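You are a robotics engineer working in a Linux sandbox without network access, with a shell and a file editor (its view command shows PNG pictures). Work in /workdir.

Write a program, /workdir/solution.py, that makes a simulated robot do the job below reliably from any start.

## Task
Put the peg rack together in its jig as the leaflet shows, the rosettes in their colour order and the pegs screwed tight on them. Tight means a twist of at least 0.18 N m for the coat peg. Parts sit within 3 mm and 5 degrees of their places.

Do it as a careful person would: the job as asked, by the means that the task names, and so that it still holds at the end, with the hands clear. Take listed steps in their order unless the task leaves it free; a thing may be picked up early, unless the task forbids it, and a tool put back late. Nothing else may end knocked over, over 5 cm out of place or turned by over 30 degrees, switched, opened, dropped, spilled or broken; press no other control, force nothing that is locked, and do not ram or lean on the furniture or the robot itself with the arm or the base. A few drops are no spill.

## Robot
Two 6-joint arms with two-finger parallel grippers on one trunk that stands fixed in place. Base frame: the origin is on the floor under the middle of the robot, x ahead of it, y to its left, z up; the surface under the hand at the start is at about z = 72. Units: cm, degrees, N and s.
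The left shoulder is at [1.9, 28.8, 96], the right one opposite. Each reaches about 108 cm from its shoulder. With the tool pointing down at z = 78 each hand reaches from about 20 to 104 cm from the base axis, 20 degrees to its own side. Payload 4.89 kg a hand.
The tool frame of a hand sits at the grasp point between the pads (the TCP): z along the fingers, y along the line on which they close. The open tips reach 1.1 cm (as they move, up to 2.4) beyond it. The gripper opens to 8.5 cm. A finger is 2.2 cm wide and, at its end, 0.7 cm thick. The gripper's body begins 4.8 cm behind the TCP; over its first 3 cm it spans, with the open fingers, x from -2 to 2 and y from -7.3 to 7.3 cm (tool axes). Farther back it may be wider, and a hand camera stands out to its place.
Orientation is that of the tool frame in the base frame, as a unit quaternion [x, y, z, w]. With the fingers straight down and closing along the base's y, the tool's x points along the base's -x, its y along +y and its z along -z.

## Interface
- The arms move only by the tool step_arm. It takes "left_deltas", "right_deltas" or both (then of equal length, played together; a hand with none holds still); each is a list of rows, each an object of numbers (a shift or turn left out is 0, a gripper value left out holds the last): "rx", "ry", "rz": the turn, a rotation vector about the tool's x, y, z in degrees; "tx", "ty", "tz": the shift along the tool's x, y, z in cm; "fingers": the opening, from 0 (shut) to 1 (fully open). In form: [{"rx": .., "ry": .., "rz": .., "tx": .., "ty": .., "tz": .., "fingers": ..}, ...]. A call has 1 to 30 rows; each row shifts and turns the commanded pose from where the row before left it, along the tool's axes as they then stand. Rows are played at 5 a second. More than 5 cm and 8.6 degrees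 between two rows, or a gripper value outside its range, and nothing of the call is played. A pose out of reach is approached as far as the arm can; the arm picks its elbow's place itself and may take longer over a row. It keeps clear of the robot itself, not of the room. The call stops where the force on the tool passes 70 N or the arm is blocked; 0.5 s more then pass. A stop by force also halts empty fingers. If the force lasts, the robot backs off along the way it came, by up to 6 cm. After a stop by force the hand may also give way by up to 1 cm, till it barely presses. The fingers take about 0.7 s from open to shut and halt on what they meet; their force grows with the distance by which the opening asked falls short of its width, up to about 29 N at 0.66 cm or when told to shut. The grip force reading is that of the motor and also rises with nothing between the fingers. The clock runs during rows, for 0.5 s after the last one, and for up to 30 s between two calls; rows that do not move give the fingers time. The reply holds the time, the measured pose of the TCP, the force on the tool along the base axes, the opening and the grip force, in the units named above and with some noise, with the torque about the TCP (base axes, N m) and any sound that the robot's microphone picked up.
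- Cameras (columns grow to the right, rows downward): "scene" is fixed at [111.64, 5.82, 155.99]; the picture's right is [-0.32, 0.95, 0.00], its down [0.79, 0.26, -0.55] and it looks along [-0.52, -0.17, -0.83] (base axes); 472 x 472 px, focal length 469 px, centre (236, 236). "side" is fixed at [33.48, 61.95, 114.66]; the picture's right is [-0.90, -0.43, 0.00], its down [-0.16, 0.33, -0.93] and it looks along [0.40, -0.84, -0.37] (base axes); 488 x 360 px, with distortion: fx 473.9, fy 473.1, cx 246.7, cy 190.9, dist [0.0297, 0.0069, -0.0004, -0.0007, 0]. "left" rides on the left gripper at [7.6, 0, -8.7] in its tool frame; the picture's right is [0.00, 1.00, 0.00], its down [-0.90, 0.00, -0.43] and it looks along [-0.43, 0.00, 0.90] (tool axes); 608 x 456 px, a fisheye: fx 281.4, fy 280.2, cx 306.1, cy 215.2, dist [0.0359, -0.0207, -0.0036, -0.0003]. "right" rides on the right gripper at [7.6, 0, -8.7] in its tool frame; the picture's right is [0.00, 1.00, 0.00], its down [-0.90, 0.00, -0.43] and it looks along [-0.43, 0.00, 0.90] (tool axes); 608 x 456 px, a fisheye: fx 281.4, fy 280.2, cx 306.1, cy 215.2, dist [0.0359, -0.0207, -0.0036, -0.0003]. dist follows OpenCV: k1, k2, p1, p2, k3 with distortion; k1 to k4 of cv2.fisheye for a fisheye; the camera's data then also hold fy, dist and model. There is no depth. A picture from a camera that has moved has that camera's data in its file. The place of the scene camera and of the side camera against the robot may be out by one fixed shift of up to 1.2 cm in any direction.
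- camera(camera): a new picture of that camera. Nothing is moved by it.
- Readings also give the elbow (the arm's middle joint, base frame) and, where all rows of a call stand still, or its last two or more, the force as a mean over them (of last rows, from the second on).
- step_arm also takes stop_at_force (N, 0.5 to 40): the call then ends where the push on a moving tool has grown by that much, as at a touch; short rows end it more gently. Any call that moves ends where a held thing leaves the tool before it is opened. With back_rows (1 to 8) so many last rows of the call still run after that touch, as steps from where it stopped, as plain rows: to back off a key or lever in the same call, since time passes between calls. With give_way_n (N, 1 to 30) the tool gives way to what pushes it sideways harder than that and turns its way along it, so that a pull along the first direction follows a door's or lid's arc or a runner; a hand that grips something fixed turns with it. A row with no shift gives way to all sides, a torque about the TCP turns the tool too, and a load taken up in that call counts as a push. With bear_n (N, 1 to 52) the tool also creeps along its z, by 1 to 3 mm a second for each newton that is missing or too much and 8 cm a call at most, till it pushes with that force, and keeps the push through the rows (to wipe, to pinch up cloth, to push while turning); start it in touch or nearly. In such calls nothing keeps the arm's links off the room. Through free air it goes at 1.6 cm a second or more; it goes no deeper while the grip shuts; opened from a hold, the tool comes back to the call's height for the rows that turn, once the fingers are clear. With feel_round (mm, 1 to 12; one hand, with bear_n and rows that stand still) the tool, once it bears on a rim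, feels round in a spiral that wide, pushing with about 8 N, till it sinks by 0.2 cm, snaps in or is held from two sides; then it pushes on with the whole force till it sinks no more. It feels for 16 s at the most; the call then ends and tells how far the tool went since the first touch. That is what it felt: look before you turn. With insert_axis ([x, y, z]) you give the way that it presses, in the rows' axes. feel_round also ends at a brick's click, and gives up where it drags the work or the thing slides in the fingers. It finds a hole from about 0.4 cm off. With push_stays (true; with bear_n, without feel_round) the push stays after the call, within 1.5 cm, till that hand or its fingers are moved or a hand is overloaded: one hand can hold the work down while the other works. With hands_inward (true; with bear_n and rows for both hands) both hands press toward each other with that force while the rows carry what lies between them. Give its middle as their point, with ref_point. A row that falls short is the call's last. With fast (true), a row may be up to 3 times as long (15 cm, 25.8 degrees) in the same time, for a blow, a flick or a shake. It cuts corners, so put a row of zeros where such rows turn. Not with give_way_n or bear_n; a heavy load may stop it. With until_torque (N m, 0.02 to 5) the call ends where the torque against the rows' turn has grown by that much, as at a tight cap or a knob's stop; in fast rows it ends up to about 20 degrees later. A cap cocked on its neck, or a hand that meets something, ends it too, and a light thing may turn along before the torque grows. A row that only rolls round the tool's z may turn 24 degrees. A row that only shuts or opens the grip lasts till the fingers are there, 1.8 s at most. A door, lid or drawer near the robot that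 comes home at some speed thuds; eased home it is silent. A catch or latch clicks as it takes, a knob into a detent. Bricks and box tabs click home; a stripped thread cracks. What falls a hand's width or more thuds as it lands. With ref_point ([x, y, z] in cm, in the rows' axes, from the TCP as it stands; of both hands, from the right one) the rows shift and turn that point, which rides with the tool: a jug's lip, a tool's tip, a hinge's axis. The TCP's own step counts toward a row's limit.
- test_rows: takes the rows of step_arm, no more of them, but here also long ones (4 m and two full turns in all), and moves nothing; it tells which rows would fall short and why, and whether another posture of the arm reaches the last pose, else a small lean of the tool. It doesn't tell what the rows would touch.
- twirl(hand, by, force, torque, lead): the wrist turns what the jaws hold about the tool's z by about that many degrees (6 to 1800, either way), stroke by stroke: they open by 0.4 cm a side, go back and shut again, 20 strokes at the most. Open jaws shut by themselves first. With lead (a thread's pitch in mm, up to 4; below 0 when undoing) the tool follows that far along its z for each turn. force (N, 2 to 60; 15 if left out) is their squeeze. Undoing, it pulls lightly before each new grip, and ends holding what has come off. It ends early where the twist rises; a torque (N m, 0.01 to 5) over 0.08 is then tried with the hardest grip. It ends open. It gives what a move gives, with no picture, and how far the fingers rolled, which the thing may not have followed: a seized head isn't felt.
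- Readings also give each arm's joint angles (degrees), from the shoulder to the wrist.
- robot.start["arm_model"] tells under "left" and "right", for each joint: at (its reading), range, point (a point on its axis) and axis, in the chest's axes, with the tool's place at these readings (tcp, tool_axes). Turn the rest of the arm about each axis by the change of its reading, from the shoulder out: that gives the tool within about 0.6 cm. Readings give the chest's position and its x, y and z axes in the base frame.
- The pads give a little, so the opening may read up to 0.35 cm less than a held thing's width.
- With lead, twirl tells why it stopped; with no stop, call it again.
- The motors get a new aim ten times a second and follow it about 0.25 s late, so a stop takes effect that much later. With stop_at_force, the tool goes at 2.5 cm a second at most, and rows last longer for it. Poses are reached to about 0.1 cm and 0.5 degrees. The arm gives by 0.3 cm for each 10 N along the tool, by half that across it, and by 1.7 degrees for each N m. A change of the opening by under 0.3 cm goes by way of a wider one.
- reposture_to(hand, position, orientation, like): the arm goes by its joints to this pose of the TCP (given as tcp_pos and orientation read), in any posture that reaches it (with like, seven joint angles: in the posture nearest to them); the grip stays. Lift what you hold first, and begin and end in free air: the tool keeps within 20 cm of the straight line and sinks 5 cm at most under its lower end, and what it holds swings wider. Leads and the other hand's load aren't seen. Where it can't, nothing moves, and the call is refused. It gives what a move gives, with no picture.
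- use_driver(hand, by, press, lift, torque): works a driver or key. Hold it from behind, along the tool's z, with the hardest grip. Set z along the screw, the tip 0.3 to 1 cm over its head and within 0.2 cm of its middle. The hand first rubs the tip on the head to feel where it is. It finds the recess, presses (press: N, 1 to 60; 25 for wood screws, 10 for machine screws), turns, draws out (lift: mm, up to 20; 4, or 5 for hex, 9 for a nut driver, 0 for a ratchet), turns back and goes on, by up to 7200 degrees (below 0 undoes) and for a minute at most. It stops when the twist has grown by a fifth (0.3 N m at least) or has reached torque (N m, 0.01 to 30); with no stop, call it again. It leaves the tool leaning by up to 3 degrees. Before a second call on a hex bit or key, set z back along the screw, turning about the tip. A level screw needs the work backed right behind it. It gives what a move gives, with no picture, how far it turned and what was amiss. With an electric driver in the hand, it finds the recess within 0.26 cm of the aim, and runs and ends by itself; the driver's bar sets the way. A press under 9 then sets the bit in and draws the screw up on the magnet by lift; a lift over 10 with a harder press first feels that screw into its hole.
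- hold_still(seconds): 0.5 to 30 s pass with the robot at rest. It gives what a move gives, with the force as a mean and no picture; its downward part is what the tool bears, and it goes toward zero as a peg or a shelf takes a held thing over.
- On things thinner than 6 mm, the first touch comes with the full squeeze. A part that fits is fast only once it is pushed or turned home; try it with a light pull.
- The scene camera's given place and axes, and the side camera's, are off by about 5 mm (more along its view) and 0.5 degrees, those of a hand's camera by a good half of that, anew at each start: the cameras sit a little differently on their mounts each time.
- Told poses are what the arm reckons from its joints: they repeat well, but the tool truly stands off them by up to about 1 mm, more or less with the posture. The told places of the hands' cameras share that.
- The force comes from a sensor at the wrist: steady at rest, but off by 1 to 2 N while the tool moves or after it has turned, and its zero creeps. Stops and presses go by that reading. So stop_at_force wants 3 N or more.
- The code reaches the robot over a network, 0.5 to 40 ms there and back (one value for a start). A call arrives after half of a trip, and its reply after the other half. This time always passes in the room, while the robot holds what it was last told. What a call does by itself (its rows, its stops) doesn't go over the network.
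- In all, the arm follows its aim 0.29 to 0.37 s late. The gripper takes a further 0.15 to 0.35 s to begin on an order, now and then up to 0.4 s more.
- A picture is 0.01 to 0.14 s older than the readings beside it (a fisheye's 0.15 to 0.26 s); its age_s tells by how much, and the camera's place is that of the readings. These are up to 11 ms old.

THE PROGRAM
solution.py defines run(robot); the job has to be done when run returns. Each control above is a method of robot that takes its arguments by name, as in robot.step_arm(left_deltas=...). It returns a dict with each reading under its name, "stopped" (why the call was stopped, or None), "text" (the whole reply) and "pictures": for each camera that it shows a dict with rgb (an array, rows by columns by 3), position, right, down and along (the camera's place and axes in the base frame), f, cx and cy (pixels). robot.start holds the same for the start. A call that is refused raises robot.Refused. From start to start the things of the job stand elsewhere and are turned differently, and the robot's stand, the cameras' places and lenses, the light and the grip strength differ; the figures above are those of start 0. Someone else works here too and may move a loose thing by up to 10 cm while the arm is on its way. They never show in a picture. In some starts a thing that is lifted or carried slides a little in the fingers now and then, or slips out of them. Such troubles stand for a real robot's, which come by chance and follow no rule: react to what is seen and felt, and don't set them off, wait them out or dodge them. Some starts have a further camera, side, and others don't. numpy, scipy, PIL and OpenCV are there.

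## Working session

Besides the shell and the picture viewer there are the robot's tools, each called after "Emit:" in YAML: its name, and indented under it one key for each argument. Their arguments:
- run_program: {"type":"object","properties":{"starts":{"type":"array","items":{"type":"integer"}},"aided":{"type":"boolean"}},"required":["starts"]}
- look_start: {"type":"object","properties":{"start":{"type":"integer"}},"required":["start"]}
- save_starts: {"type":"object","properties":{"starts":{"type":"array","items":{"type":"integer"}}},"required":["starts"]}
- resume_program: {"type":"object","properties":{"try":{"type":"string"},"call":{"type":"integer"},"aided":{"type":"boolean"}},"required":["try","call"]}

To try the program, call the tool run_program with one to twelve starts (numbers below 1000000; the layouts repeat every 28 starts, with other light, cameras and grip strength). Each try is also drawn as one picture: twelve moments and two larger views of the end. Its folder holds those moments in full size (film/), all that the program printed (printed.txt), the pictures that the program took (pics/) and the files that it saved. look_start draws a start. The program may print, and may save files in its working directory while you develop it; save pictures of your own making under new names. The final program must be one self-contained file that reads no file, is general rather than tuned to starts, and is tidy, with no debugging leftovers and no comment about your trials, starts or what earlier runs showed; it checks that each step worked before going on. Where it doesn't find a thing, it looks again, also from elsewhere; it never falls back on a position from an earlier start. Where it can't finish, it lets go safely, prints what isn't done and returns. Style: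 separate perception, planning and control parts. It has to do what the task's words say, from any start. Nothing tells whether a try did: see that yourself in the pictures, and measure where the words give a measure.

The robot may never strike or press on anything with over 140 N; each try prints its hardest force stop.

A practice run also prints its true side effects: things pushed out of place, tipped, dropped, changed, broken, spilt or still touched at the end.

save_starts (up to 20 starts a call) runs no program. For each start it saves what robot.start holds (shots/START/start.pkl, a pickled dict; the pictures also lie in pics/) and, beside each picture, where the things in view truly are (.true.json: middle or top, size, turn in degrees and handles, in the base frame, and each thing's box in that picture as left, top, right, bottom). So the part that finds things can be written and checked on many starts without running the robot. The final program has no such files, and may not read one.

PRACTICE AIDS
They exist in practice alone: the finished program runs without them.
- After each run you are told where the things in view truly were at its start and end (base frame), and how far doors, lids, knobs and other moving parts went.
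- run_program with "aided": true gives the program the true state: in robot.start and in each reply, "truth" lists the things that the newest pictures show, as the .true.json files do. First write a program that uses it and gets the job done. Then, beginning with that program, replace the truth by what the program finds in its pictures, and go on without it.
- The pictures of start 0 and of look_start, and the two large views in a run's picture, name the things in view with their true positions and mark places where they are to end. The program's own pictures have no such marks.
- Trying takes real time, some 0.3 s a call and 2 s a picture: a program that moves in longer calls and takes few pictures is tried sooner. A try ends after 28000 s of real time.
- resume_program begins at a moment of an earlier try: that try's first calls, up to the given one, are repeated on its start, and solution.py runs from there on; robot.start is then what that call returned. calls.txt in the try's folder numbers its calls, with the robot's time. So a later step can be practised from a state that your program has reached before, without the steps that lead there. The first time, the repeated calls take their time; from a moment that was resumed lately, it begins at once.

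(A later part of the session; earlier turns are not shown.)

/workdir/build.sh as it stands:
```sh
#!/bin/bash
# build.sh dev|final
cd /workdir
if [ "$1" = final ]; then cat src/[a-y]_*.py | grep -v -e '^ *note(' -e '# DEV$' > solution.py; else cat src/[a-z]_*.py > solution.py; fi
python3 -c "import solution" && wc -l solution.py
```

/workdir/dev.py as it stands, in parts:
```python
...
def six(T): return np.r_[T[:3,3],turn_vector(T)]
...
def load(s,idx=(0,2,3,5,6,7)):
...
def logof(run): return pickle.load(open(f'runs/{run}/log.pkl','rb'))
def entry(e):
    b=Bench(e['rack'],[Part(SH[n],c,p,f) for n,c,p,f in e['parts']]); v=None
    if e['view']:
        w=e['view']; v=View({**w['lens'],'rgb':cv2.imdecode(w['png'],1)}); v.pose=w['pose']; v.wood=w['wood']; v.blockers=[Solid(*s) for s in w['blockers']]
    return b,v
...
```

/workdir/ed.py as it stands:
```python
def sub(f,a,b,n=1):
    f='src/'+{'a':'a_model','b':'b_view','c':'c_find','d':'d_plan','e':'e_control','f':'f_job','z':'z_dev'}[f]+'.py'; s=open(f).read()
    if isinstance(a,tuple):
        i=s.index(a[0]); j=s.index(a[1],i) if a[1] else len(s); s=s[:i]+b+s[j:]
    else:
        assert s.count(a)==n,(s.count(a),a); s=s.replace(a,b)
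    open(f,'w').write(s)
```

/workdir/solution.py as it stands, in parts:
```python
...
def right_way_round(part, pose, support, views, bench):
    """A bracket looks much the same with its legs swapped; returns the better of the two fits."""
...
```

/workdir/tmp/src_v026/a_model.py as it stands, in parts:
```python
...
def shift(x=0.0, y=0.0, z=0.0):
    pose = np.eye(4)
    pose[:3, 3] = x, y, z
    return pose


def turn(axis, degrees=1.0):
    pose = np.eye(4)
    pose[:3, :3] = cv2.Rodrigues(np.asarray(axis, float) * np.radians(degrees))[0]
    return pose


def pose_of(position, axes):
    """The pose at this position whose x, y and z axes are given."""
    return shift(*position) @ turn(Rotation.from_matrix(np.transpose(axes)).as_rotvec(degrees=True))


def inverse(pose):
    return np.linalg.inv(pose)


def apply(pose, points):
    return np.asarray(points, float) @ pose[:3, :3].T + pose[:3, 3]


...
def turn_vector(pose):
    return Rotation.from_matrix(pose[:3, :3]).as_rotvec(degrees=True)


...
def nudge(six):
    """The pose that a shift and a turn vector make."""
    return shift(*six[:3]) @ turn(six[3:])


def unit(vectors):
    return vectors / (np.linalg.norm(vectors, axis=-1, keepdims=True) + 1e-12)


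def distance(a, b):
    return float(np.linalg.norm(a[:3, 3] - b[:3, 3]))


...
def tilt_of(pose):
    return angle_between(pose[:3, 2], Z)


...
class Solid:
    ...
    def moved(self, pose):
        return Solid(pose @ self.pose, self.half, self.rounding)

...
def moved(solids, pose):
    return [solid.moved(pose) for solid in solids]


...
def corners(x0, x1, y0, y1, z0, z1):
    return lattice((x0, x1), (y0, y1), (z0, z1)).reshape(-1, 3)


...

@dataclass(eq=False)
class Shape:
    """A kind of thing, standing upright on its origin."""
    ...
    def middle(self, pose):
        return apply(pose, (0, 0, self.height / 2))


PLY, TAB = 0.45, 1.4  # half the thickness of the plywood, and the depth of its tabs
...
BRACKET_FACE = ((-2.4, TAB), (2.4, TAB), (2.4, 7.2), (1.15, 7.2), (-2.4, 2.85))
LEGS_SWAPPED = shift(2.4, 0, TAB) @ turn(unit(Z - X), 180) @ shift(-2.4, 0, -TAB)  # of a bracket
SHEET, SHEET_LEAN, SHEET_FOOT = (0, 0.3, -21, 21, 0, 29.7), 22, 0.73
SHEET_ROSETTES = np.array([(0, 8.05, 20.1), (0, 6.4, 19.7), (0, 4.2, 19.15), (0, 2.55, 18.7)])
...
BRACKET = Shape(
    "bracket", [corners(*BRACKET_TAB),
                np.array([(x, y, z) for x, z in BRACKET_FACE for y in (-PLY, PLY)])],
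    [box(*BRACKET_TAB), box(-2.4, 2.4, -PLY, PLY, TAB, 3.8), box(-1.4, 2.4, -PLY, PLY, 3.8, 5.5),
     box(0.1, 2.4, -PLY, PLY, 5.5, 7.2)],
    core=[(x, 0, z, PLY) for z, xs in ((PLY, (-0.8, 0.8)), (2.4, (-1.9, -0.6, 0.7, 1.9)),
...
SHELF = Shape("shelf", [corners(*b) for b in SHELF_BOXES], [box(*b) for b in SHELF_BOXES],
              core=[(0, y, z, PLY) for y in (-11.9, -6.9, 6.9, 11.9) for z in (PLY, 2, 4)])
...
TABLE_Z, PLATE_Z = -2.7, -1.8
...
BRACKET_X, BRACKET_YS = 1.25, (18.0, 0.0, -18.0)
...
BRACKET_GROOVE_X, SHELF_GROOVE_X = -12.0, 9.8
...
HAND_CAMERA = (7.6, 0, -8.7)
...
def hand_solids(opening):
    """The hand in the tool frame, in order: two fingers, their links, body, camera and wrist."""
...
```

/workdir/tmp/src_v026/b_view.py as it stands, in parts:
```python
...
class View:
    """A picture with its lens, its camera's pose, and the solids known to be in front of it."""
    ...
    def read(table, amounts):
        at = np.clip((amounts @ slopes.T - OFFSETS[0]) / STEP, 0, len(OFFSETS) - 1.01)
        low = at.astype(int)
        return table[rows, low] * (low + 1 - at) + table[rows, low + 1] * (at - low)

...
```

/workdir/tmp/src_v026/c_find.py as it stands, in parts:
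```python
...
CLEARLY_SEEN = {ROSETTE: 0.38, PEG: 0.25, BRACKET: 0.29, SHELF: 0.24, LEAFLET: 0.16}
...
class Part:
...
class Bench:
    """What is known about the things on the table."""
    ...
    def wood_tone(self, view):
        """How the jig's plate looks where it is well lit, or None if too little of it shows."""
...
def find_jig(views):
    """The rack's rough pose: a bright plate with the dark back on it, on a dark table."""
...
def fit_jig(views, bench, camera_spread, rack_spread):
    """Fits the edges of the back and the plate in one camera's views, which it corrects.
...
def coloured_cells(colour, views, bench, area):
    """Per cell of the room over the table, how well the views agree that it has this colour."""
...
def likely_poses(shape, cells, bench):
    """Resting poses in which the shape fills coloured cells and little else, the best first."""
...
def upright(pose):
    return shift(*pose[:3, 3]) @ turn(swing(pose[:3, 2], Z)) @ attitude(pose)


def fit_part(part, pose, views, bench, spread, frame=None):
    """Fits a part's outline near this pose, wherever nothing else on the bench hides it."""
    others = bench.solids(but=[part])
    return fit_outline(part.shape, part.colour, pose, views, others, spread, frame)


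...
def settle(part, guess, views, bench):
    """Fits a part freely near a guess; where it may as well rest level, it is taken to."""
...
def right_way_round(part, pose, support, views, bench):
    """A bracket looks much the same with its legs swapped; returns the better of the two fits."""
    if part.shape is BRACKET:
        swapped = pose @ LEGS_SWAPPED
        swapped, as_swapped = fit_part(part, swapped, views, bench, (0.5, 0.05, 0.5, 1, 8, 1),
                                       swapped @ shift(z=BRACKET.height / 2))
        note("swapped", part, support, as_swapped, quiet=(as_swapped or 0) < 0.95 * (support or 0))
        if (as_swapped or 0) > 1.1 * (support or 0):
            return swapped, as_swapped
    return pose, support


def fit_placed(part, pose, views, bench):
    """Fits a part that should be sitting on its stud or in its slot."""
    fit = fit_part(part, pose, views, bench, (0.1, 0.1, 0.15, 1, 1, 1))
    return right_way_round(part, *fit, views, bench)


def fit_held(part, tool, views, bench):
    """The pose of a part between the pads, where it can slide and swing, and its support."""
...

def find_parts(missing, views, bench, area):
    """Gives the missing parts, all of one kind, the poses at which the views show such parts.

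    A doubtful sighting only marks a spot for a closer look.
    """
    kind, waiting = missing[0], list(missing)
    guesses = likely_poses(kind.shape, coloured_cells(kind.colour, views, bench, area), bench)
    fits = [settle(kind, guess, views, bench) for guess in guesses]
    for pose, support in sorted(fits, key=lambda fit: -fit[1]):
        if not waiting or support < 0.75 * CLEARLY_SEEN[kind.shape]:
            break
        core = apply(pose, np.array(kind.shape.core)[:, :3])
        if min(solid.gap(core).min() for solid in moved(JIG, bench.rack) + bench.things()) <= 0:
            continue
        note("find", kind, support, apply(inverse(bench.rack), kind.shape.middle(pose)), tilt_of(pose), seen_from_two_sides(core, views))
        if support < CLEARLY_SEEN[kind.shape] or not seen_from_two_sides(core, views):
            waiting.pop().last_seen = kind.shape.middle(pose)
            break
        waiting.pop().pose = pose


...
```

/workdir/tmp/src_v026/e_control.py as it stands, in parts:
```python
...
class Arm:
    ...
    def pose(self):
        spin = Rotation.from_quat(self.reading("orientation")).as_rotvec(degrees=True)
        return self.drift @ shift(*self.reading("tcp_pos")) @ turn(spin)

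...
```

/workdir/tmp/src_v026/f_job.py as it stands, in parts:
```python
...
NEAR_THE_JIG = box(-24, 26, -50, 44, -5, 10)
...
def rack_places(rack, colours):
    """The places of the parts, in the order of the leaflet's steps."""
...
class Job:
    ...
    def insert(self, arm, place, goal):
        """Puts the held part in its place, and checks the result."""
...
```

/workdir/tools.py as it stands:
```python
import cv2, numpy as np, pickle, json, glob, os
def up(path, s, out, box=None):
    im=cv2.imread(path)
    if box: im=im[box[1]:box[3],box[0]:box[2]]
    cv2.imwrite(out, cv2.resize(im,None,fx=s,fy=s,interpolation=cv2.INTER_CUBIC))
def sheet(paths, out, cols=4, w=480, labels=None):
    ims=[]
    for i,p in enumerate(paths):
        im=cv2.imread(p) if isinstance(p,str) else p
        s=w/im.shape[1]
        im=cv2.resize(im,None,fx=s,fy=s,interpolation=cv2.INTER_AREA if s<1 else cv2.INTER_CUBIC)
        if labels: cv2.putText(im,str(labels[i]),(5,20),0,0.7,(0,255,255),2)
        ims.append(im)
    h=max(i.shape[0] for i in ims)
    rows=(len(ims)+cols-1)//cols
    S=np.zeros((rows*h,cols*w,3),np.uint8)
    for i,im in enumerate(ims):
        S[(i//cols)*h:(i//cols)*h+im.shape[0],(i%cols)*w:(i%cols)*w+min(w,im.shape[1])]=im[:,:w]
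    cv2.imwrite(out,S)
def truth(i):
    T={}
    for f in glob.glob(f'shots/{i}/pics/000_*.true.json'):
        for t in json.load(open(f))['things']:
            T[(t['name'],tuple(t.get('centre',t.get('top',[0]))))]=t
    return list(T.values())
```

```bash
cd /workdir && cat dev.py; cat > rp.py <<'EOF'
# offline replay of the first survey of a run from its pics/ (any build): stock(run) -> bench, views
exec(open('dev.py').read())
import json, os
from PIL import Image
CAM=pose_of(HAND_CAMERA,[(0,1,0),unit(np.array((-0.9033,0,-0.4291))),unit(np.array((-0.4291,0,0.9033)))])
def pic(run,name):
    d=json.load(open(f'runs/{run}/pics/{name}.json')); d['rgb']=np.array(Image.open(f'runs/{run}/pics/{name}.png').convert('RGB')); return d
def names(run): return sorted(f[:-4] for f in os.listdir(f'runs/{run}/pics') if f.endswith('png') and not f.startswith('000'))
def pair(run,a,b,widths=(8.5,8.5)):
    vs=[View(pic(run,a)),View(pic(run,b))]
    for v in vs:
        for w,wd in zip(vs,widths):
            s=moved(hand_solids(wd),w.pose@inverse(CAM)); v.blockers+=s[:-2] if w is v else s
    return vs
def stock(run):
    N=names(run)[:10]; own={'left':[],'right':[]}
    for a,b in zip(N[::2],N[1::2]):
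        l,r=pair(run,a,b); own['left'].append(l); own['right'].append(r)
    views=own['left']+own['right']
    bench=Bench(find_jig(views)); bench.rack[2,3]=74.7
    for v in views: v.wood=bench.wood_tone(v)
    mounts={h:shift() for h in own}
    for _ in range(2):
        fits={h:fit_jig(o,bench,(0.35,0.35,0.35,0.5,0.5,0.5),(0.8,0.8,0,0,0,1.2)) for h,o in own.items()}
        for h in own: mounts[h]=mounts[h]@fits[h][0]
        one,two=fits['left'][1],fits['right'][1]; ap=inverse(one)@two
        bench.rack=one@nudge(np.r_[ap[:3,3],turn_vector(ap)]/2)
    sh=Part(SHELF,'wood',bench.rack@shift(SHELF_GROOVE_X,0,PLATE_Z)); bench.parts=[sh]
    return bench,views,mounts
EOF
cat > t_b.py <<'EOF'
exec(open('rp.py').read())
run=sys.argv[1]
bench,views,_=stock(run)
parts=[Part(BRACKET,'ply') for _ in range(3)]; bench.parts+=parts
kind=parts[0]
guesses=likely_poses(BRACKET,coloured_cells('ply',views,bench,NEAR_THE_JIG.moved(bench.rack)),bench)
for g in guesses:
    p,s=settle(kind,g,views,bench)
    print(np.round(apply(inverse(bench.rack),BRACKET.middle(g)),1),round(tilt_of(g)),'->',np.round(apply(inverse(bench.rack),BRACKET.middle(p)),1),round(tilt_of(p)),round(s,2), np.round(p[:3,0],1))
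for y in (9,0,-9):
    t=bench.rack@shift(-12,y,PLATE_Z)@turn(Z,-90)
    p,s=settle(kind,t,views,bench); print('true',y,round(s,2),six(inverse(t)@p))
EOF
python3 t_b.py 026_start1013
```

```text
import glob,pickle,time,sys,json
for _f in sorted(glob.glob('src/[a-y]_*.py')): exec(compile(open(_f).read(),_f,'exec'))
from tools import sheet,truth
from cam import save,bright,grid
np.set_printoptions(precision=2,suppress=True,linewidth=200)
def toolpose(p):
    return shift(*p['tcp'])@turn(Rotation.from_quat(p['quat']).as_rotvec(degrees=True))
def mkview(p):
    v=View(p); v.tool=toolpose(p); v.blockers=moved(hand_solids(p.get('w',8.5))[:-2],v.tool); v.hand=p['hand']; return v
def draw(v,pts,s=2,im=None,col=(0,255,255)):
    if im is None: im=cv2.resize(bright(v.rgb,.75),None,fx=s,fy=s,interpolation=cv2.INTER_CUBIC)
    for u in v.project(pts): cv2.circle(im,tuple(np.int32(np.clip((u+.5)*s-.5,-99,9999)*16)),10,col,-1,cv2.LINE_AA,4)
    return im
def ortho(v,F,xr,yr,z,res):
    P=lattice(np.arange(xr[1],xr[0],-1/res),np.arange(yr[1],yr[0],-1/res),[z])[:,:,0]
    return np.clip(sample(v.rgb,v.project(apply(F,P))),0,255).astype(np.uint8)

def six(T): return np.r_[T[:3,3],turn_vector(T)]
def note(*a,quiet=False):
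    if not quiet: print(*[round(x,2) if isinstance(x,float) else x for x in a])
def tparts(T):
    out=[]
    for t in T:
        c=np.array(t.get('centre',[0,0,0]),float);n=t['name']
        if n=='coat peg':
            if t['tilt']<5: out.append(Part(PEG,'peg',shift(*c)@shift(z=-2.8)))
            else: out.append(Part(PEG,'peg',shift(*c)@turn(X,t['tilt'])@shift(z=-2.8)))
        elif 'rosette' in n: out.append(Part(ROSETTE,n.split()[0],shift(*c)@shift(z=-.4)))
        elif 'bracket' in n: out.append(Part(BRACKET,'ply',shift(*c)@turn(Z,-90)@shift(z=-3.6)))
        elif n=='rack shelf': out.append(Part(SHELF,'wood',shift(*c)@shift(z=-4.2)))
    return out
def load(s,idx=(0,2,3,5,6,7)):
    D=pickle.load(open(f'runs/006_start{s}/shots.pkl','rb')); B=shift(*D['c'][:2],74.7)
    V=[mkview(p) for i,p in enumerate(D['shots']) if i//2 in idx]
    b=Bench(B@nudge([.6,-.5,0,0,0,1]))
    for v in V: v.wood=b.wood_tone(v)
    R=[]
    for h in ('left','right'):
        m,r,sup=fit_jig([v for v in V if v.hand==h],b,(.35,.35,.35,.5,.5,.5),(.8,.8,0,0,0,1.2)); R.append(six(inverse(B)@r))
        print(s,h,six(m),R[-1],round(sup,2))
    b.rack=B@nudge(np.mean(R,0))
    return b,V,tparts(truth(s%28))
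def crop(v,part,b,pose=None,size=250,half=None,solids=None):
    pose=part.pose if pose is None else pose
    P,T=outline(part.shape,pose,v.pose[:3,3]); ok=v.shows(P,b.solids(but=[part]) if solids is None else solids)
    if ok.sum()<25: return None
    uv=v.project(P); c=(uv.min(0)+uv.max(0))/2; h=half or (uv.max(0)-uv.min(0)).max()/2+8; s=size/2/h
    im=cv2.warpAffine(bright(v.rgb,.8),np.array([[s,0,size/2-s*c[0]],[0,s,size/2-s*c[1]]]),(size,size),flags=cv2.INTER_CUBIC)
    sup=probe(v,P,T,part.colour,[np.eye(4)])[1][:,len(OFFSETS)//2]
    for u,k,o in zip(uv,sup,ok):
        cv2.circle(im,tuple(np.int32(((u-c)*s+size/2)*16)),14,(0,0,0) if not o else (0,255,0) if k>.35 else (0,80,255) if k>.15 else (255,0,0),-1,cv2.LINE_AA,4)
    return im[...,::-1].copy()
NOM=shift(7.62,0,-8.68)@turn(Y,-25.5)@turn(Z,90)
def mk2(p,w=8.5):
    v=View(p); v.tool=v.pose@inverse(NOM); v.blockers=moved(hand_solids(w)[:-2],v.tool); return v
SH={s.name:s for s in (ROSETTE,PEG,BRACKET,SHELF,LEAFLET)}
def logof(run): return pickle.load(open(f'runs/{run}/log.pkl','rb'))
def entry(e):
    b=Bench(e['rack'],[Part(SH[n],c,p,f) for n,c,p,f in e['parts']]); v=None
    if e['view']:
        w=e['view']; v=View({**w['lens'],'rgb':cv2.imdecode(w['png'],1)}); v.pose=w['pose']; v.wood=w['wood']; v.blockers=[Solid(*s) for s in w['blockers']]
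    return b,v
def overlay(b,v,s=2):
    im=None
    for p in b.parts:
        if p.pose is not None:
            P,_=outline(p.shape,p.pose,v.pose[:3,3]); im=draw(v,P[v.shows(P,b.solids(but=[p]))],s,im)
    for r,z in((BACK,0),(PLATE,PLATE_Z)):
        P=apply(b.rack,rim(r,z,.8)[0]); im=draw(v,P[v.shows(P,b.solids())],s,im,(255,0,255))
    return draw(v,apply(b.rack,[(STUD_X,y,STUD_TOP) for y in STUD_YS]),s,im,(255,0,0))
jig 0.7 [73.75 -3.25 74.7 ] [0. 0. 0.]
[-12.   -9.    1.8] 0 -> [-11.9  -8.9   1.8] 0 0.42 [-0. -1.  0.]
[-12.   -0.5   1.8] 0 -> [-12.1  -0.2   2.3] 1 0.42 [ 0. -1. -0.]
[-12.    8.5   1.8] 0 -> [-12.1   8.9   1.8] 0 0.47 [-0. -1.  0.]
[-12.   -9.9   1.6] 40 -> [-12.   -9.9   1.3] 39 0.32 [-0.   0.8  0.6]
[-12.   -0.5   1.8] 0 -> [-12.   -0.6   1.9] 6 0.27 [-0.   1.   0.1]
[-11.9   0.5   1.8] 0 -> [-12.    0.    1.8] 0 0.42 [-0. -1.  0.]
[-12.   -0.9   1.6] 40 -> [-12.   -1.1   1.7] 40 0.42 [-0.   0.8  0.6]
[-12.    7.6   1.6] 40 -> [-12.    8.    1.5] 41 0.41 [-0.   0.8  0.7]
[-11.9  -9.    1.8] 0 -> [-11.9  -8.9   1.8] 0 0.42 [-0. -1.  0.]
[-12.    8.5   1.8] 0 -> [-12.1   8.5   1.7] 12 0.24 [-0.   1.   0.2]
[-11.9   8.5   1.8] 0 -> [-12.1   8.9   1.8] 0 0.47 [-0. -1.  0.]
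[-12.1   9.    1.8] 0 -> [-12.1   8.9   1.8] 0 0.46 [ 0. -1.  0.]
[-12.1  -9.    1.8] 0 -> [-11.9  -8.9   1.8] 0 0.41 [-0. -1.  0.]
[-12.   -9.5   1.8] 0 -> [-11.9  -8.9   1.8] 0 0.17 [-0.  1.  0.]
[-11.9  -0.5   1.8] 0 -> [-11.9  -0.5   1.9] 4 0.31 [-0.1  1.   0. ]
[-12.1  -0.    1.8] 0 -> [-12.    0.    1.8] 0 0.41 [ 0. -1. -0.]
[-12.1   7.6   2.2] 40 -> [-12.    7.7   1.7] 37 0.36 [-0.   0.8  0.6]
[-12.1  -1.9   2.2] 40 -> [-12.   -1.5   2.4] 39 0.36 [-0.   0.8  0.6]
[-11.5  -9.4   0.6] 90 -> [-11.9  -9.1   1.5] 91 0.15 [-0. -0. -1.]
[-12.    0.1   1.6] 90 -> [-12.    0.1   1.7] 94 0.2 [-0.  -0.1 -1. ]
[-11.5  -9.3  -0.4] 129 -> [-11.8  -9.1  -0. ] 130 0.12 [-0.   0.6  0.8]
[-11.7  -1.6   3.5] 0 -> [-11.9  -1.7   3.5] 4 0.2 [-0.2 -1.  -0.1]
[-11.9   8.    1.8] 0 -> [-11.8   8.1   1.7] 5 0.23 [-0.1  1.   0. ]
[-13.7 -33.9   0.9] 0 -> [-14.  -34.3   0.6] 5 0.21 [ 0.3  1.  -0. ]
[-11.9   8.1   2.2] 40 -> [-11.8   7.8   1.7] 38 0.37 [-0.1  0.8  0.6]
[-11.9  -9.5   1.8] 0 -> [-11.5  -9.4   2. ] 14 0.12 [-0.3  0.9  0.1]
[-11.5  -0.3  -0.4] 129 -> [-11.9   0.3   0.1] 135 0.21 [-0.   0.7  0.7]
[-11.9 -10.4   2.2] 40 -> [-11.9  -9.9   1.3] 39 0.35 [-0.   0.8  0.6]
[-12.    7.7  -0.4] 129 -> [-11.8   7.8  -0.6] 140 0.2 [0.  0.8 0.6]
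[-11.5   1.8  -0.4] 129 -> [-11.9   1.5  -0.3] 128 0.18 [-0.  -0.6  0.8]
[-12.2  -2.4   2.5] 40 -> [-12.   -2.4   2.4] 45 0.17 [0.1 0.7 0.7]
[-12.   -0.7  -0.4] 129 -> [-11.7  -1.   -0.3] 127 0.24 [ 0.  -0.6  0.8]
[-11.7   9.4   3.5] 0 -> [-11.2   9.5   3.6] 2 0.1 [-0.5 -0.9 -0. ]
[-11.5   8.3  -0.4] 129 -> [-11.6   7.8  -0.3] 128 0.33 [ 0.  -0.6  0.8]
[-12.   -3.    1.8] 0 -> [-11.9  -3.4   1.7] 4 0.23 [0.  1.  0.1]
[-12.   -7.7  -0.4] 129 -> [-11.7  -8.   -0.7] 128 0.11 [-0.  -0.6  0.8]
[-11.7  -2.4   3.5] 0 -> [-11.8  -2.3   3.1] 6 0.18 [-0.2  1.  -0.1]
[-11.8 -10.4   3.5] 0 -> [-11.6 -11.1   3.7] 7 0.12 [-0.4  0.9 -0.1]
[-11.5  10.1   0.6] 90 -> [-12.    9.7   1.1] 93 0.18 [ 0. -0. -1.]
[-12.    6.    1.8] 0 -> [-11.8   6.2   1.4] 9 0.24 [0.  1.  0.1]
[-12.4  -2.5   3.5] 0 -> [-12.1  -2.6   3.5] 4 0.23 [-0.1 -1.   0.1]
[-12.    2.    1.8] 0 -> [-12.3   1.8   1.8] 0 0.22 [-0. -1. -0.]
[-11.9   2.    1.8] 0 -> [-12.1   1.6   1.8] 6 0.26 [-0.1  1.  -0. ]
[-13.6 -34.    0.9] 0 -> [-13.9 -34.4   0.5] 8 0.21 [ 0.2  1.  -0. ]
[-13.3 -33.1   0.7] 40 -> [-13.5 -33.5  -0. ] 39 0.2 [-0.3 -0.7  0.6]
true 9 0.47 [ 0.07 -0.06  0.    0.   -0.   -0.05]
true 0 0.42 [-0.02 -0.04  0.    0.    0.   -0.18]
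true -9 0.42 [-0.07  0.06  0.    0.   -0.   -0.16]
```

```bash
cd /workdir && cat > t_b2.py <<'EOF'
exec(open('rp.py').read())
def note(*a,**k): pass
def mirror(x,z,a): return shift(x,0,z)@turn(Y,a)@turn(Z,180)@turn(Y,-a)@shift(-x,0,-z)
M=mirror(2.4,8.73,19.6)
runs=sorted(r for r in os.listdir('runs') if r[:3] in ('018','021','022','023','024','025','026'))[int(sys.argv[1])::2]
for run in runs:
    bench,views,_=stock(run); kind=Part(BRACKET,'ply'); out=[]
    for y in (9,0,-9):
        t=bench.rack@shift(-12,y,PLATE_Z)@turn(Z,-90)
        s=settle(kind,t,views,bench)[1]
        w=max(settle(kind,shift(0,dy,dz)@t@M,views,bench)[1] for dy,dz in ((0,0),(-.3,0),(0,.4)))
        out.append(f'{s:.2f}/{w:.2f}={w/s:.2f}')
    print(run[-9:],*out,flush=True)
EOF
(python3 t_b2.py 0 > tmp/a.txt & python3 t_b2.py 1 > tmp/b.txt; wait); cat tmp/a.txt tmp/b.txt | python3 -c "
import sys,numpy as np
L=[l.split() for l in sys.stdin]; R=np.array([[float(x.split('=')[1]) for x in l[1:]] for l in L])
print(len(L),np.percentile(R,[50,75,90,97,100],axis=0))
for l,r in zip(L,R):
    if r.max()>.9: print(*l)
"
```

```text
Still running in the background as job /tmp/bash_jobs.1000/72ac7f2d725b (pid 15240).
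```

```bash
cat /tmp/bash_jobs.1000/72ac7f2d725b/stdout /tmp/bash_jobs.1000/72ac7f2d725b/stderr | tail -40
```

```text
55 [[0.86   0.91   0.85  ]
 [0.88   0.93   0.86  ]
 [0.91   0.95   0.88  ]
 [0.9276 0.9738 0.88  ]
 [0.96   0.99   0.88  ]]
_start100 0.40/0.33=0.83 0.48/0.43=0.91 0.42/0.35=0.84
_start204 0.40/0.33=0.84 0.43/0.39=0.91 0.39/0.29=0.75
_start207 0.44/0.37=0.84 0.47/0.44=0.93 0.41/0.35=0.85
start1001 0.44/0.38=0.86 0.43/0.41=0.94 0.39/0.31=0.79
start1003 0.43/0.38=0.87 0.49/0.44=0.91 0.42/0.32=0.78
_start401 0.40/0.35=0.89 0.46/0.42=0.91 0.42/0.36=0.84
_start405 0.39/0.38=0.96 0.44/0.41=0.93 0.41/0.36=0.88
_start411 0.43/0.37=0.87 0.44/0.41=0.92 0.40/0.35=0.87
_start415 0.44/0.38=0.86 0.50/0.46=0.91 0.42/0.32=0.77
_start417 0.42/0.35=0.83 0.46/0.42=0.92 0.41/0.36=0.88
_start423 0.43/0.36=0.83 0.44/0.40=0.92 0.40/0.35=0.86
_start425 0.43/0.39=0.92 0.48/0.44=0.93 0.41/0.35=0.86
_start427 0.40/0.34=0.85 0.43/0.39=0.92 0.40/0.34=0.86
_start426 0.48/0.41=0.85 0.50/0.46=0.93 0.42/0.35=0.85
_start432 0.41/0.36=0.87 0.45/0.43=0.97 0.39/0.34=0.88
start1009 0.44/0.38=0.86 0.49/0.48=0.97 0.42/0.32=0.77
start1011 0.46/0.39=0.84 0.46/0.42=0.92 0.38/0.30=0.78
start1013 0.47/0.42=0.91 0.42/0.42=0.99 0.42/0.36=0.84
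_start110 0.43/0.39=0.89 0.49/0.44=0.91 0.41/0.35=0.86
start1000 0.35/0.32=0.90 0.42/0.39=0.95 0.41/0.35=0.86
start1002 0.46/0.38=0.84 0.47/0.44=0.95 0.43/0.36=0.84
_start400 0.42/0.36=0.84 0.41/0.38=0.94 0.39/0.34=0.88
_start402 0.45/0.39=0.86 0.46/0.43=0.93 0.42/0.35=0.84
_start412 0.36/0.30=0.85 0.41/0.38=0.94 0.38/0.33=0.86
_start416 0.36/0.32=0.87 0.41/0.37=0.91 0.42/0.37=0.88
_start420 0.38/0.35=0.91 0.40/0.38=0.95 0.41/0.35=0.84
_start422 0.39/0.35=0.92 0.46/0.41=0.89 0.41/0.35=0.87
_start426 0.48/0.41=0.85 0.50/0.46=0.91 0.42/0.37=0.88
_start424 0.38/0.35=0.92 0.45/0.42=0.93 0.41/0.34=0.84
_start431 0.45/0.40=0.87 0.47/0.45=0.94 0.42/0.36=0.86
start1008 0.44/0.39=0.88 0.44/0.42=0.95 0.42/0.37=0.88
start1010 0.45/0.38=0.86 0.51/0.47=0.92 0.42/0.36=0.85
start1012 0.41/0.37=0.90 0.46/0.45=0.98 0.40/0.33=0.83
start1014 0.39/0.36=0.94 0.47/0.44=0.94 0.44/0.37=0.85
```

```bash
cd /workdir && python3 - <<'EOF'
import sys
sys.path.insert(0,'.')
from ed import sub
sub('a','''@dataclass(eq=False)
class Shape:''','''def flipped(x, z, angle):
    """Turns a flat part over about the line through this point, at this angle from upright."""
    hinge = shift(x, 0, z) @ turn(Y, angle)
    return hinge @ turn(Z, 180) @ inverse(hinge)


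@dataclass(eq=False)
class Shape:''')
sub('a','''LEGS_SWAPPED = shift(2.4, 0, TAB) @ turn(unit(Z - X), 180) @ shift(-2.4, 0, -TAB)  # of a bracket
''','''# A bracket looks much the same when it is turned over about a line that halves one of its corners.
LOOKALIKES = (flipped(2.4, TAB, -45), flipped(2.4, 8.73, 19.6), flipped(-3.58, TAB, 64.6))
''')
sub('c','''    """A bracket looks much the same with its legs swapped; returns the better of the two fits."""
    if part.shape is BRACKET:
        swapped = pose @ LEGS_SWAPPED
        swapped, as_swapped = fit_part(part, swapped, views, bench, (0.5, 0.05, 0.5, 1, 8, 1),
                                       swapped @ shift(z=BRACKET.height / 2))
        note("swapped", part, support, as_swapped, quiet=(as_swapped or 0) < 0.95 * (support or 0))
        if (as_swapped or 0) > 1.1 * (support or 0):
            return swapped, as_swapped
    return pose, support
''','''    """Returns this fit, unless it is a bracket's and one of its lookalikes fits clearly better."""
    if part.shape is not BRACKET:
        return pose, support
    rivals = [fit_part(part, pose @ flip, views, bench, (0.5, 0.05, 0.5, 1, 8, 1),
                       pose @ flip @ shift(z=BRACKET.height / 2)) for flip in LOOKALIKES]
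    rival, as_rival = max(rivals, key=lambda fit: fit[1] or 0)
    note("rivals", part, support, *[s for _, s in rivals], quiet=(as_rival or 0) < 0.95 * (support or 0))
    return (rival, as_rival) if (as_rival or 0) > 1.1 * (support or 0) else (pose, support)
''')
sub('c','''    fits = [settle(kind, guess, views, bench) for guess in guesses]
    for pose, support in sorted(fits, key=lambda fit: -fit[1]):
        if not waiting or support < 0.75 * CLEARLY_SEEN[kind.shape]:
            break
''','''    fits = [settle(kind, guess, views, bench) for guess in guesses]
    fits = [fit for fit in fits if fit[1] >= 0.75 * CLEARLY_SEEN[kind.shape]]
    for pose, support in sorted(fits, key=lambda fit: -credit(kind.shape, *fit)):
        if not waiting:
            break
''')
sub('c','''def find_parts(''','''def credit(shape, pose, support):
    """How far a fit is believed. Seen edge on, a standing bracket may pass for a toppled one."""
    return support * (1.12 if shape is BRACKET and tilt_of(pose) < 0.01 else 1)


def find_parts(''')
EOF
grep -n "LEGS_SWAPPED" src/*.py; grep -n "def tilt_of" -A4 src/a_model.py;  grep -n "def angle_between" -A4 src/a_model.py
cat > t_b3.py <<'EOF'
exec(open('rp.py').read())
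def note(*a,**k):
    if a[0] in ('rivals','find'): print(*[round(x,2) if isinstance(x,float) else x for x in a])
run='026_start1013'
bench,views,mounts=stock(run)
parts=[Part(BRACKET,'ply') for _ in range(3)]; bench.parts+=parts
find_parts(parts,views,bench,NEAR_THE_JIG.moved(bench.rack))
t=bench.rack@shift(-12,0,PLATE_Z)@turn(Z,-90)
for p in parts: p.pose=None
wrong=settle(parts[0],t@LOOKALIKES[1],views,bench)[0]
tool0=shift(61.55,-5.11,82.44-3.5)@turn(Rotation.from_quat([0.663,-0.656,-0.257,-0.252]).as_rotvec(degrees=True))
pl=rack_places(bench.rack,['red','yellow','green','blue'])
bench.parts=[bench.parts[0]]+[Part(p.shape,p.colour,p.pose,True) for p in pl[:10]]+[parts[0]]
for a,b in (('326_right','327_left'),('336_right','337_left')):
    r,l=pair(run,a,b,(0.9,8.5)); tool=r.pose@inverse(CAM)
    for v,h in ((r,'right'),(l,'left')):
        v.pose=v.pose@mounts[h]; v.wood=bench.wood_tone(v)
    p=parts[0]; p.pose=tool@inverse(tool0)@wrong
    t0=time.process_time(); q,s=fit_held(p,tool,[r,l],bench)
    print(s,six(inverse(tool@inverse(tool0)@t)@q),time.process_time()-t0)
EOF
python3 t_b3.py
cat > t_b4.py <<'EOF'
exec(open('dev.py').read())
R=[]
def note(*a,**k):
    if a[0]=='rivals': R.append((tag,run[-14:],e['n'],round(a[2] or 0,2),[round((x or 0)/(a[2] or 1),2) for x in a[3:]]))
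for run in sorted(glob.glob('runs/021*')+glob.glob('runs/018*')+glob.glob('runs/025*')):
    L=logof(run[5:]); was=None
    for e,f in zip(L,L[1:]):
        if not(e['view'] and f['view'] and f['n']==e['n']+1): continue
        H=[h for h,a in e['arms'].items() if a[4] is not None]
        if H:
            tool,grip=e['arms'][H[0]][0],e['arms'][H[0]][4]
            i=min([i for i,p in enumerate(e['parts']) if p[2] is not None],key=lambda i:distance(e['parts'][i][2],tool@inverse(grip)))
            was=i if e['parts'][i][0]=='bracket' else None
        if was is None: continue
        b,v=entry(e); _,w=entry(f); p=b.parts[was]
        if H: tag='held'; fit_held(p,tool,[v,w],b)
        else:
            tag='placed'; was=None
            if p.pose is None: continue
            pl=min([b.rack@shift(BRACKET_X,y,-TAB) for y in BRACKET_YS],key=lambda q:distance(q,p.pose)); fit_placed(p,pl,[v,w],b)
for tag in ('held','placed'):
    A=np.array([r[4] for r in R if r[0]==tag]); print(tag,len(A)); print(np.percentile(A,[50,90,100],axis=0))
for r in R:
    if max(r[4])>.9: print(r)
EOF
python3 t_b4.py
```

```text
88:def tilt_of(pose):
89-    return angle_between(pose[:3, 2], Z)
90-
91-
92-def wrapped(degrees):
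79:def angle_between(a, b):
80-    return float(np.degrees(np.arctan2(np.linalg.norm(np.cross(a, b)), np.dot(a, b))))
81-
82-
83-def swing(a, b):
find bracket 0.47 [-12.06   8.93   1.8 ] 0.0 True
find bracket 0.42 [-11.94  -8.93   1.8 ] 0.0 True
find bracket 0.42 [-12.04   0.03   1.8 ] 0.0 True
rivals bracket 0.29 0.25 0.33 0.25
0.3310924472389326 [ 0.05 -0.03  0.1   0.61  0.56  0.92] 0.3638255999999984
rivals bracket 0.33 0.24 0.41 0.25
0.40586266318587383 [ 0.19 -0.04  0.09  0.56 -0.95  0.97] 0.36318217000000175
held 51
[[0.69 0.88 0.69]
 [0.79 0.93 0.8 ]
 [0.84 0.99 0.88]]
placed 51
[[0.73 0.97 0.66]
 [0.78 1.01 0.69]
 [0.83 1.07 0.72]]
('placed', 's/018_start100', 242, 0.5, [0.62, 0.98, 0.69])
('held', 's/018_start100', 253, 0.28, [0.81, 0.99, 0.79])
('placed', 's/018_start100', 258, 0.44, [0.77, 0.98, 0.67])
('placed', 's/018_start100', 276, 0.46, [0.74, 0.92, 0.66])
('placed', 's/018_start110', 327, 0.43, [0.79, 1.05, 0.66])
('held', 's/018_start110', 338, 0.32, [0.83, 0.91, 0.79])
('placed', 's/018_start110', 343, 0.5, [0.72, 0.92, 0.61])
('placed', 's/018_start110', 360, 0.46, [0.72, 0.98, 0.65])
('placed', 's/018_start113', 261, 0.47, [0.76, 0.94, 0.69])
('placed', 's/018_start113', 277, 0.44, [0.68, 0.92, 0.64])
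('placed', 's/018_start113', 293, 0.44, [0.68, 1.05, 0.66])
('placed', 's/018_start202', 287, 0.4, [0.7, 0.98, 0.62])
('held', 's/018_start202', 298, 0.3, [0.77, 0.93, 0.74])
('placed', 's/018_start202', 305, 0.45, [0.74, 0.91, 0.68])
('placed', 's/018_start202', 322, 0.46, [0.71, 0.98, 0.66])
('placed', 's/018_start204', 257, 0.43, [0.75, 1.02, 0.7])
('placed', 's/018_start204', 275, 0.45, [0.71, 0.95, 0.65])
('placed', 's/018_start206', 301, 0.47, [0.78, 0.95, 0.68])
('placed', 's/018_start206', 317, 0.48, [0.73, 0.94, 0.63])
('placed', 's/018_start206', 335, 0.46, [0.76, 0.96, 0.65])
('held', 's/018_start207', 280, 0.3, [0.62, 0.93, 0.59])
('placed', 's/018_start207', 302, 0.49, [0.69, 0.95, 0.64])
('placed', 's/018_start207', 319, 0.46, [0.7, 0.93, 0.63])
('placed', 's/018_start210', 245, 0.47, [0.74, 0.93, 0.64])
('held', 's/018_start210', 256, 0.28, [0.79, 0.94, 0.65])
('placed', 's/018_start210', 262, 0.46, [0.77, 0.98, 0.66])
('placed', 's/018_start210', 279, 0.43, [0.72, 1.0, 0.67])
('held', 's/018_start211', 254, 0.3, [0.77, 0.94, 0.84])
('placed', 's/018_start211', 260, 0.45, [0.75, 0.98, 0.66])
('placed', 's/018_start211', 276, 0.44, [0.76, 1.02, 0.64])
('held', '/021_start1000', 310, 0.37, [0.72, 0.93, 0.66])
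('placed', '/021_start1000', 316, 0.47, [0.73, 1.01, 0.72])
('placed', '/021_start1000', 333, 0.44, [0.78, 1.0, 0.68])
('held', '/021_start1000', 344, 0.42, [0.68, 0.94, 0.76])
('placed', '/021_start1000', 351, 0.45, [0.72, 0.96, 0.66])
('held', '/021_start1001', 259, 0.34, [0.77, 0.93, 0.74])
('placed', '/021_start1001', 264, 0.5, [0.73, 0.97, 0.61])
('held', '/021_start1001', 275, 0.3, [0.77, 0.91, 0.83])
('placed', '/021_start1001', 281, 0.45, [0.76, 1.0, 0.69])
('placed', '/021_start1001', 298, 0.45, [0.73, 0.98, 0.66])
('placed', '/021_start1002', 242, 0.42, [0.79, 1.0, 0.67])
('placed', '/021_start1002', 259, 0.47, [0.71, 1.01, 0.66])
('placed', '/021_start1002', 277, 0.48, [0.73, 0.97, 0.63])
('placed', '/021_start1003', 242, 0.45, [0.74, 0.92, 0.65])
('placed', '/021_start1003', 259, 0.49, [0.73, 0.98, 0.68])
('placed', '/021_start1003', 276, 0.46, [0.71, 0.96, 0.62])
('placed', '/021_start1004', 294, 0.5, [0.71, 0.91, 0.62])
('held', '/021_start1004', 305, 0.44, [0.69, 0.92, 0.69])
('placed', '/021_start1004', 311, 0.47, [0.71, 0.96, 0.66])
('placed', '/021_start1005', 243, 0.42, [0.75, 0.97, 0.62])
('placed', '/021_start1005', 259, 0.48, [0.73, 0.98, 0.63])
('placed', '/021_start1005', 277, 0.45, [0.74, 0.98, 0.66])
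('placed', '/021_start1006', 263, 0.41, [0.83, 1.07, 0.71])
('placed', '/021_start1006', 280, 0.46, [0.78, 0.98, 0.71])
('placed', '/021_start1006', 298, 0.46, [0.76, 0.94, 0.67])
('held', '/021_start1007', 257, 0.36, [0.83, 0.99, 0.8])
('placed', '/021_start1007', 263, 0.47, [0.78, 0.92, 0.69])
('held', '/021_start1007', 274, 0.29, [0.67, 0.93, 0.77])
('placed', '/021_start1007', 280, 0.47, [0.72, 0.96, 0.64])
('placed', '/021_start1007', 298, 0.46, [0.7, 0.93, 0.59])
```

```bash
cd /workdir && python3 - <<'EOF'
import sys
sys.path.insert(0,'.')
from ed import sub
sub('a','''LOOKALIKES = (flipped(2.4, TAB, -45), flipped(2.4, 8.73, 19.6), flipped(-3.58, TAB, 64.6))
''','''LEGS_SWAPPED = flipped(2.4, TAB, -45)
LOOKALIKES = (LEGS_SWAPPED, flipped(2.4, 8.73, 19.6), flipped(-3.58, TAB, 64.6))
''')
sub('c','def right_way_round(part, pose, support, views, bench):','def right_way_round(part, pose, support, views, bench, flips):')
sub('c','for flip in LOOKALIKES]','for flip in flips]')
sub('c','return right_way_round(part, *fit, views, bench)','return right_way_round(part, *fit, views, bench, [LEGS_SWAPPED])')
sub('c','return right_way_round(part, *best, views, bench) if','return right_way_round(part, *best, views, bench, LOOKALIKES) if')
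EOF
python3 t_b3.py && ./build.sh final && awk 'length>100' solution.py | wc -l; python3 -c "
import solution as s, numpy as np
print(np.abs(s.LEGS_SWAPPED - s.shift(2.4, 0, s.TAB) @ s.turn(s.unit(s.Z - s.X), 180) @ s.shift(-2.4, 0, -s.TAB)).max())"
```

```text
find bracket 0.47 [-12.06   8.93   1.8 ] 0.0 True
find bracket 0.42 [-11.94  -8.93   1.8 ] 0.0 True
find bracket 0.42 [-12.04   0.03   1.8 ] 0.0 True
rivals bracket 0.29 0.25 0.33 0.25
0.3310924472389326 [ 0.05 -0.03  0.1   0.61  0.56  0.92] 0.3528965270000022
rivals bracket 0.33 0.24 0.41 0.25
0.40586266318587383 [ 0.19 -0.04  0.09  0.56 -0.95  0.97] 0.3481288609999993
1945 solution.py
0
5.969931153804142e-12
```

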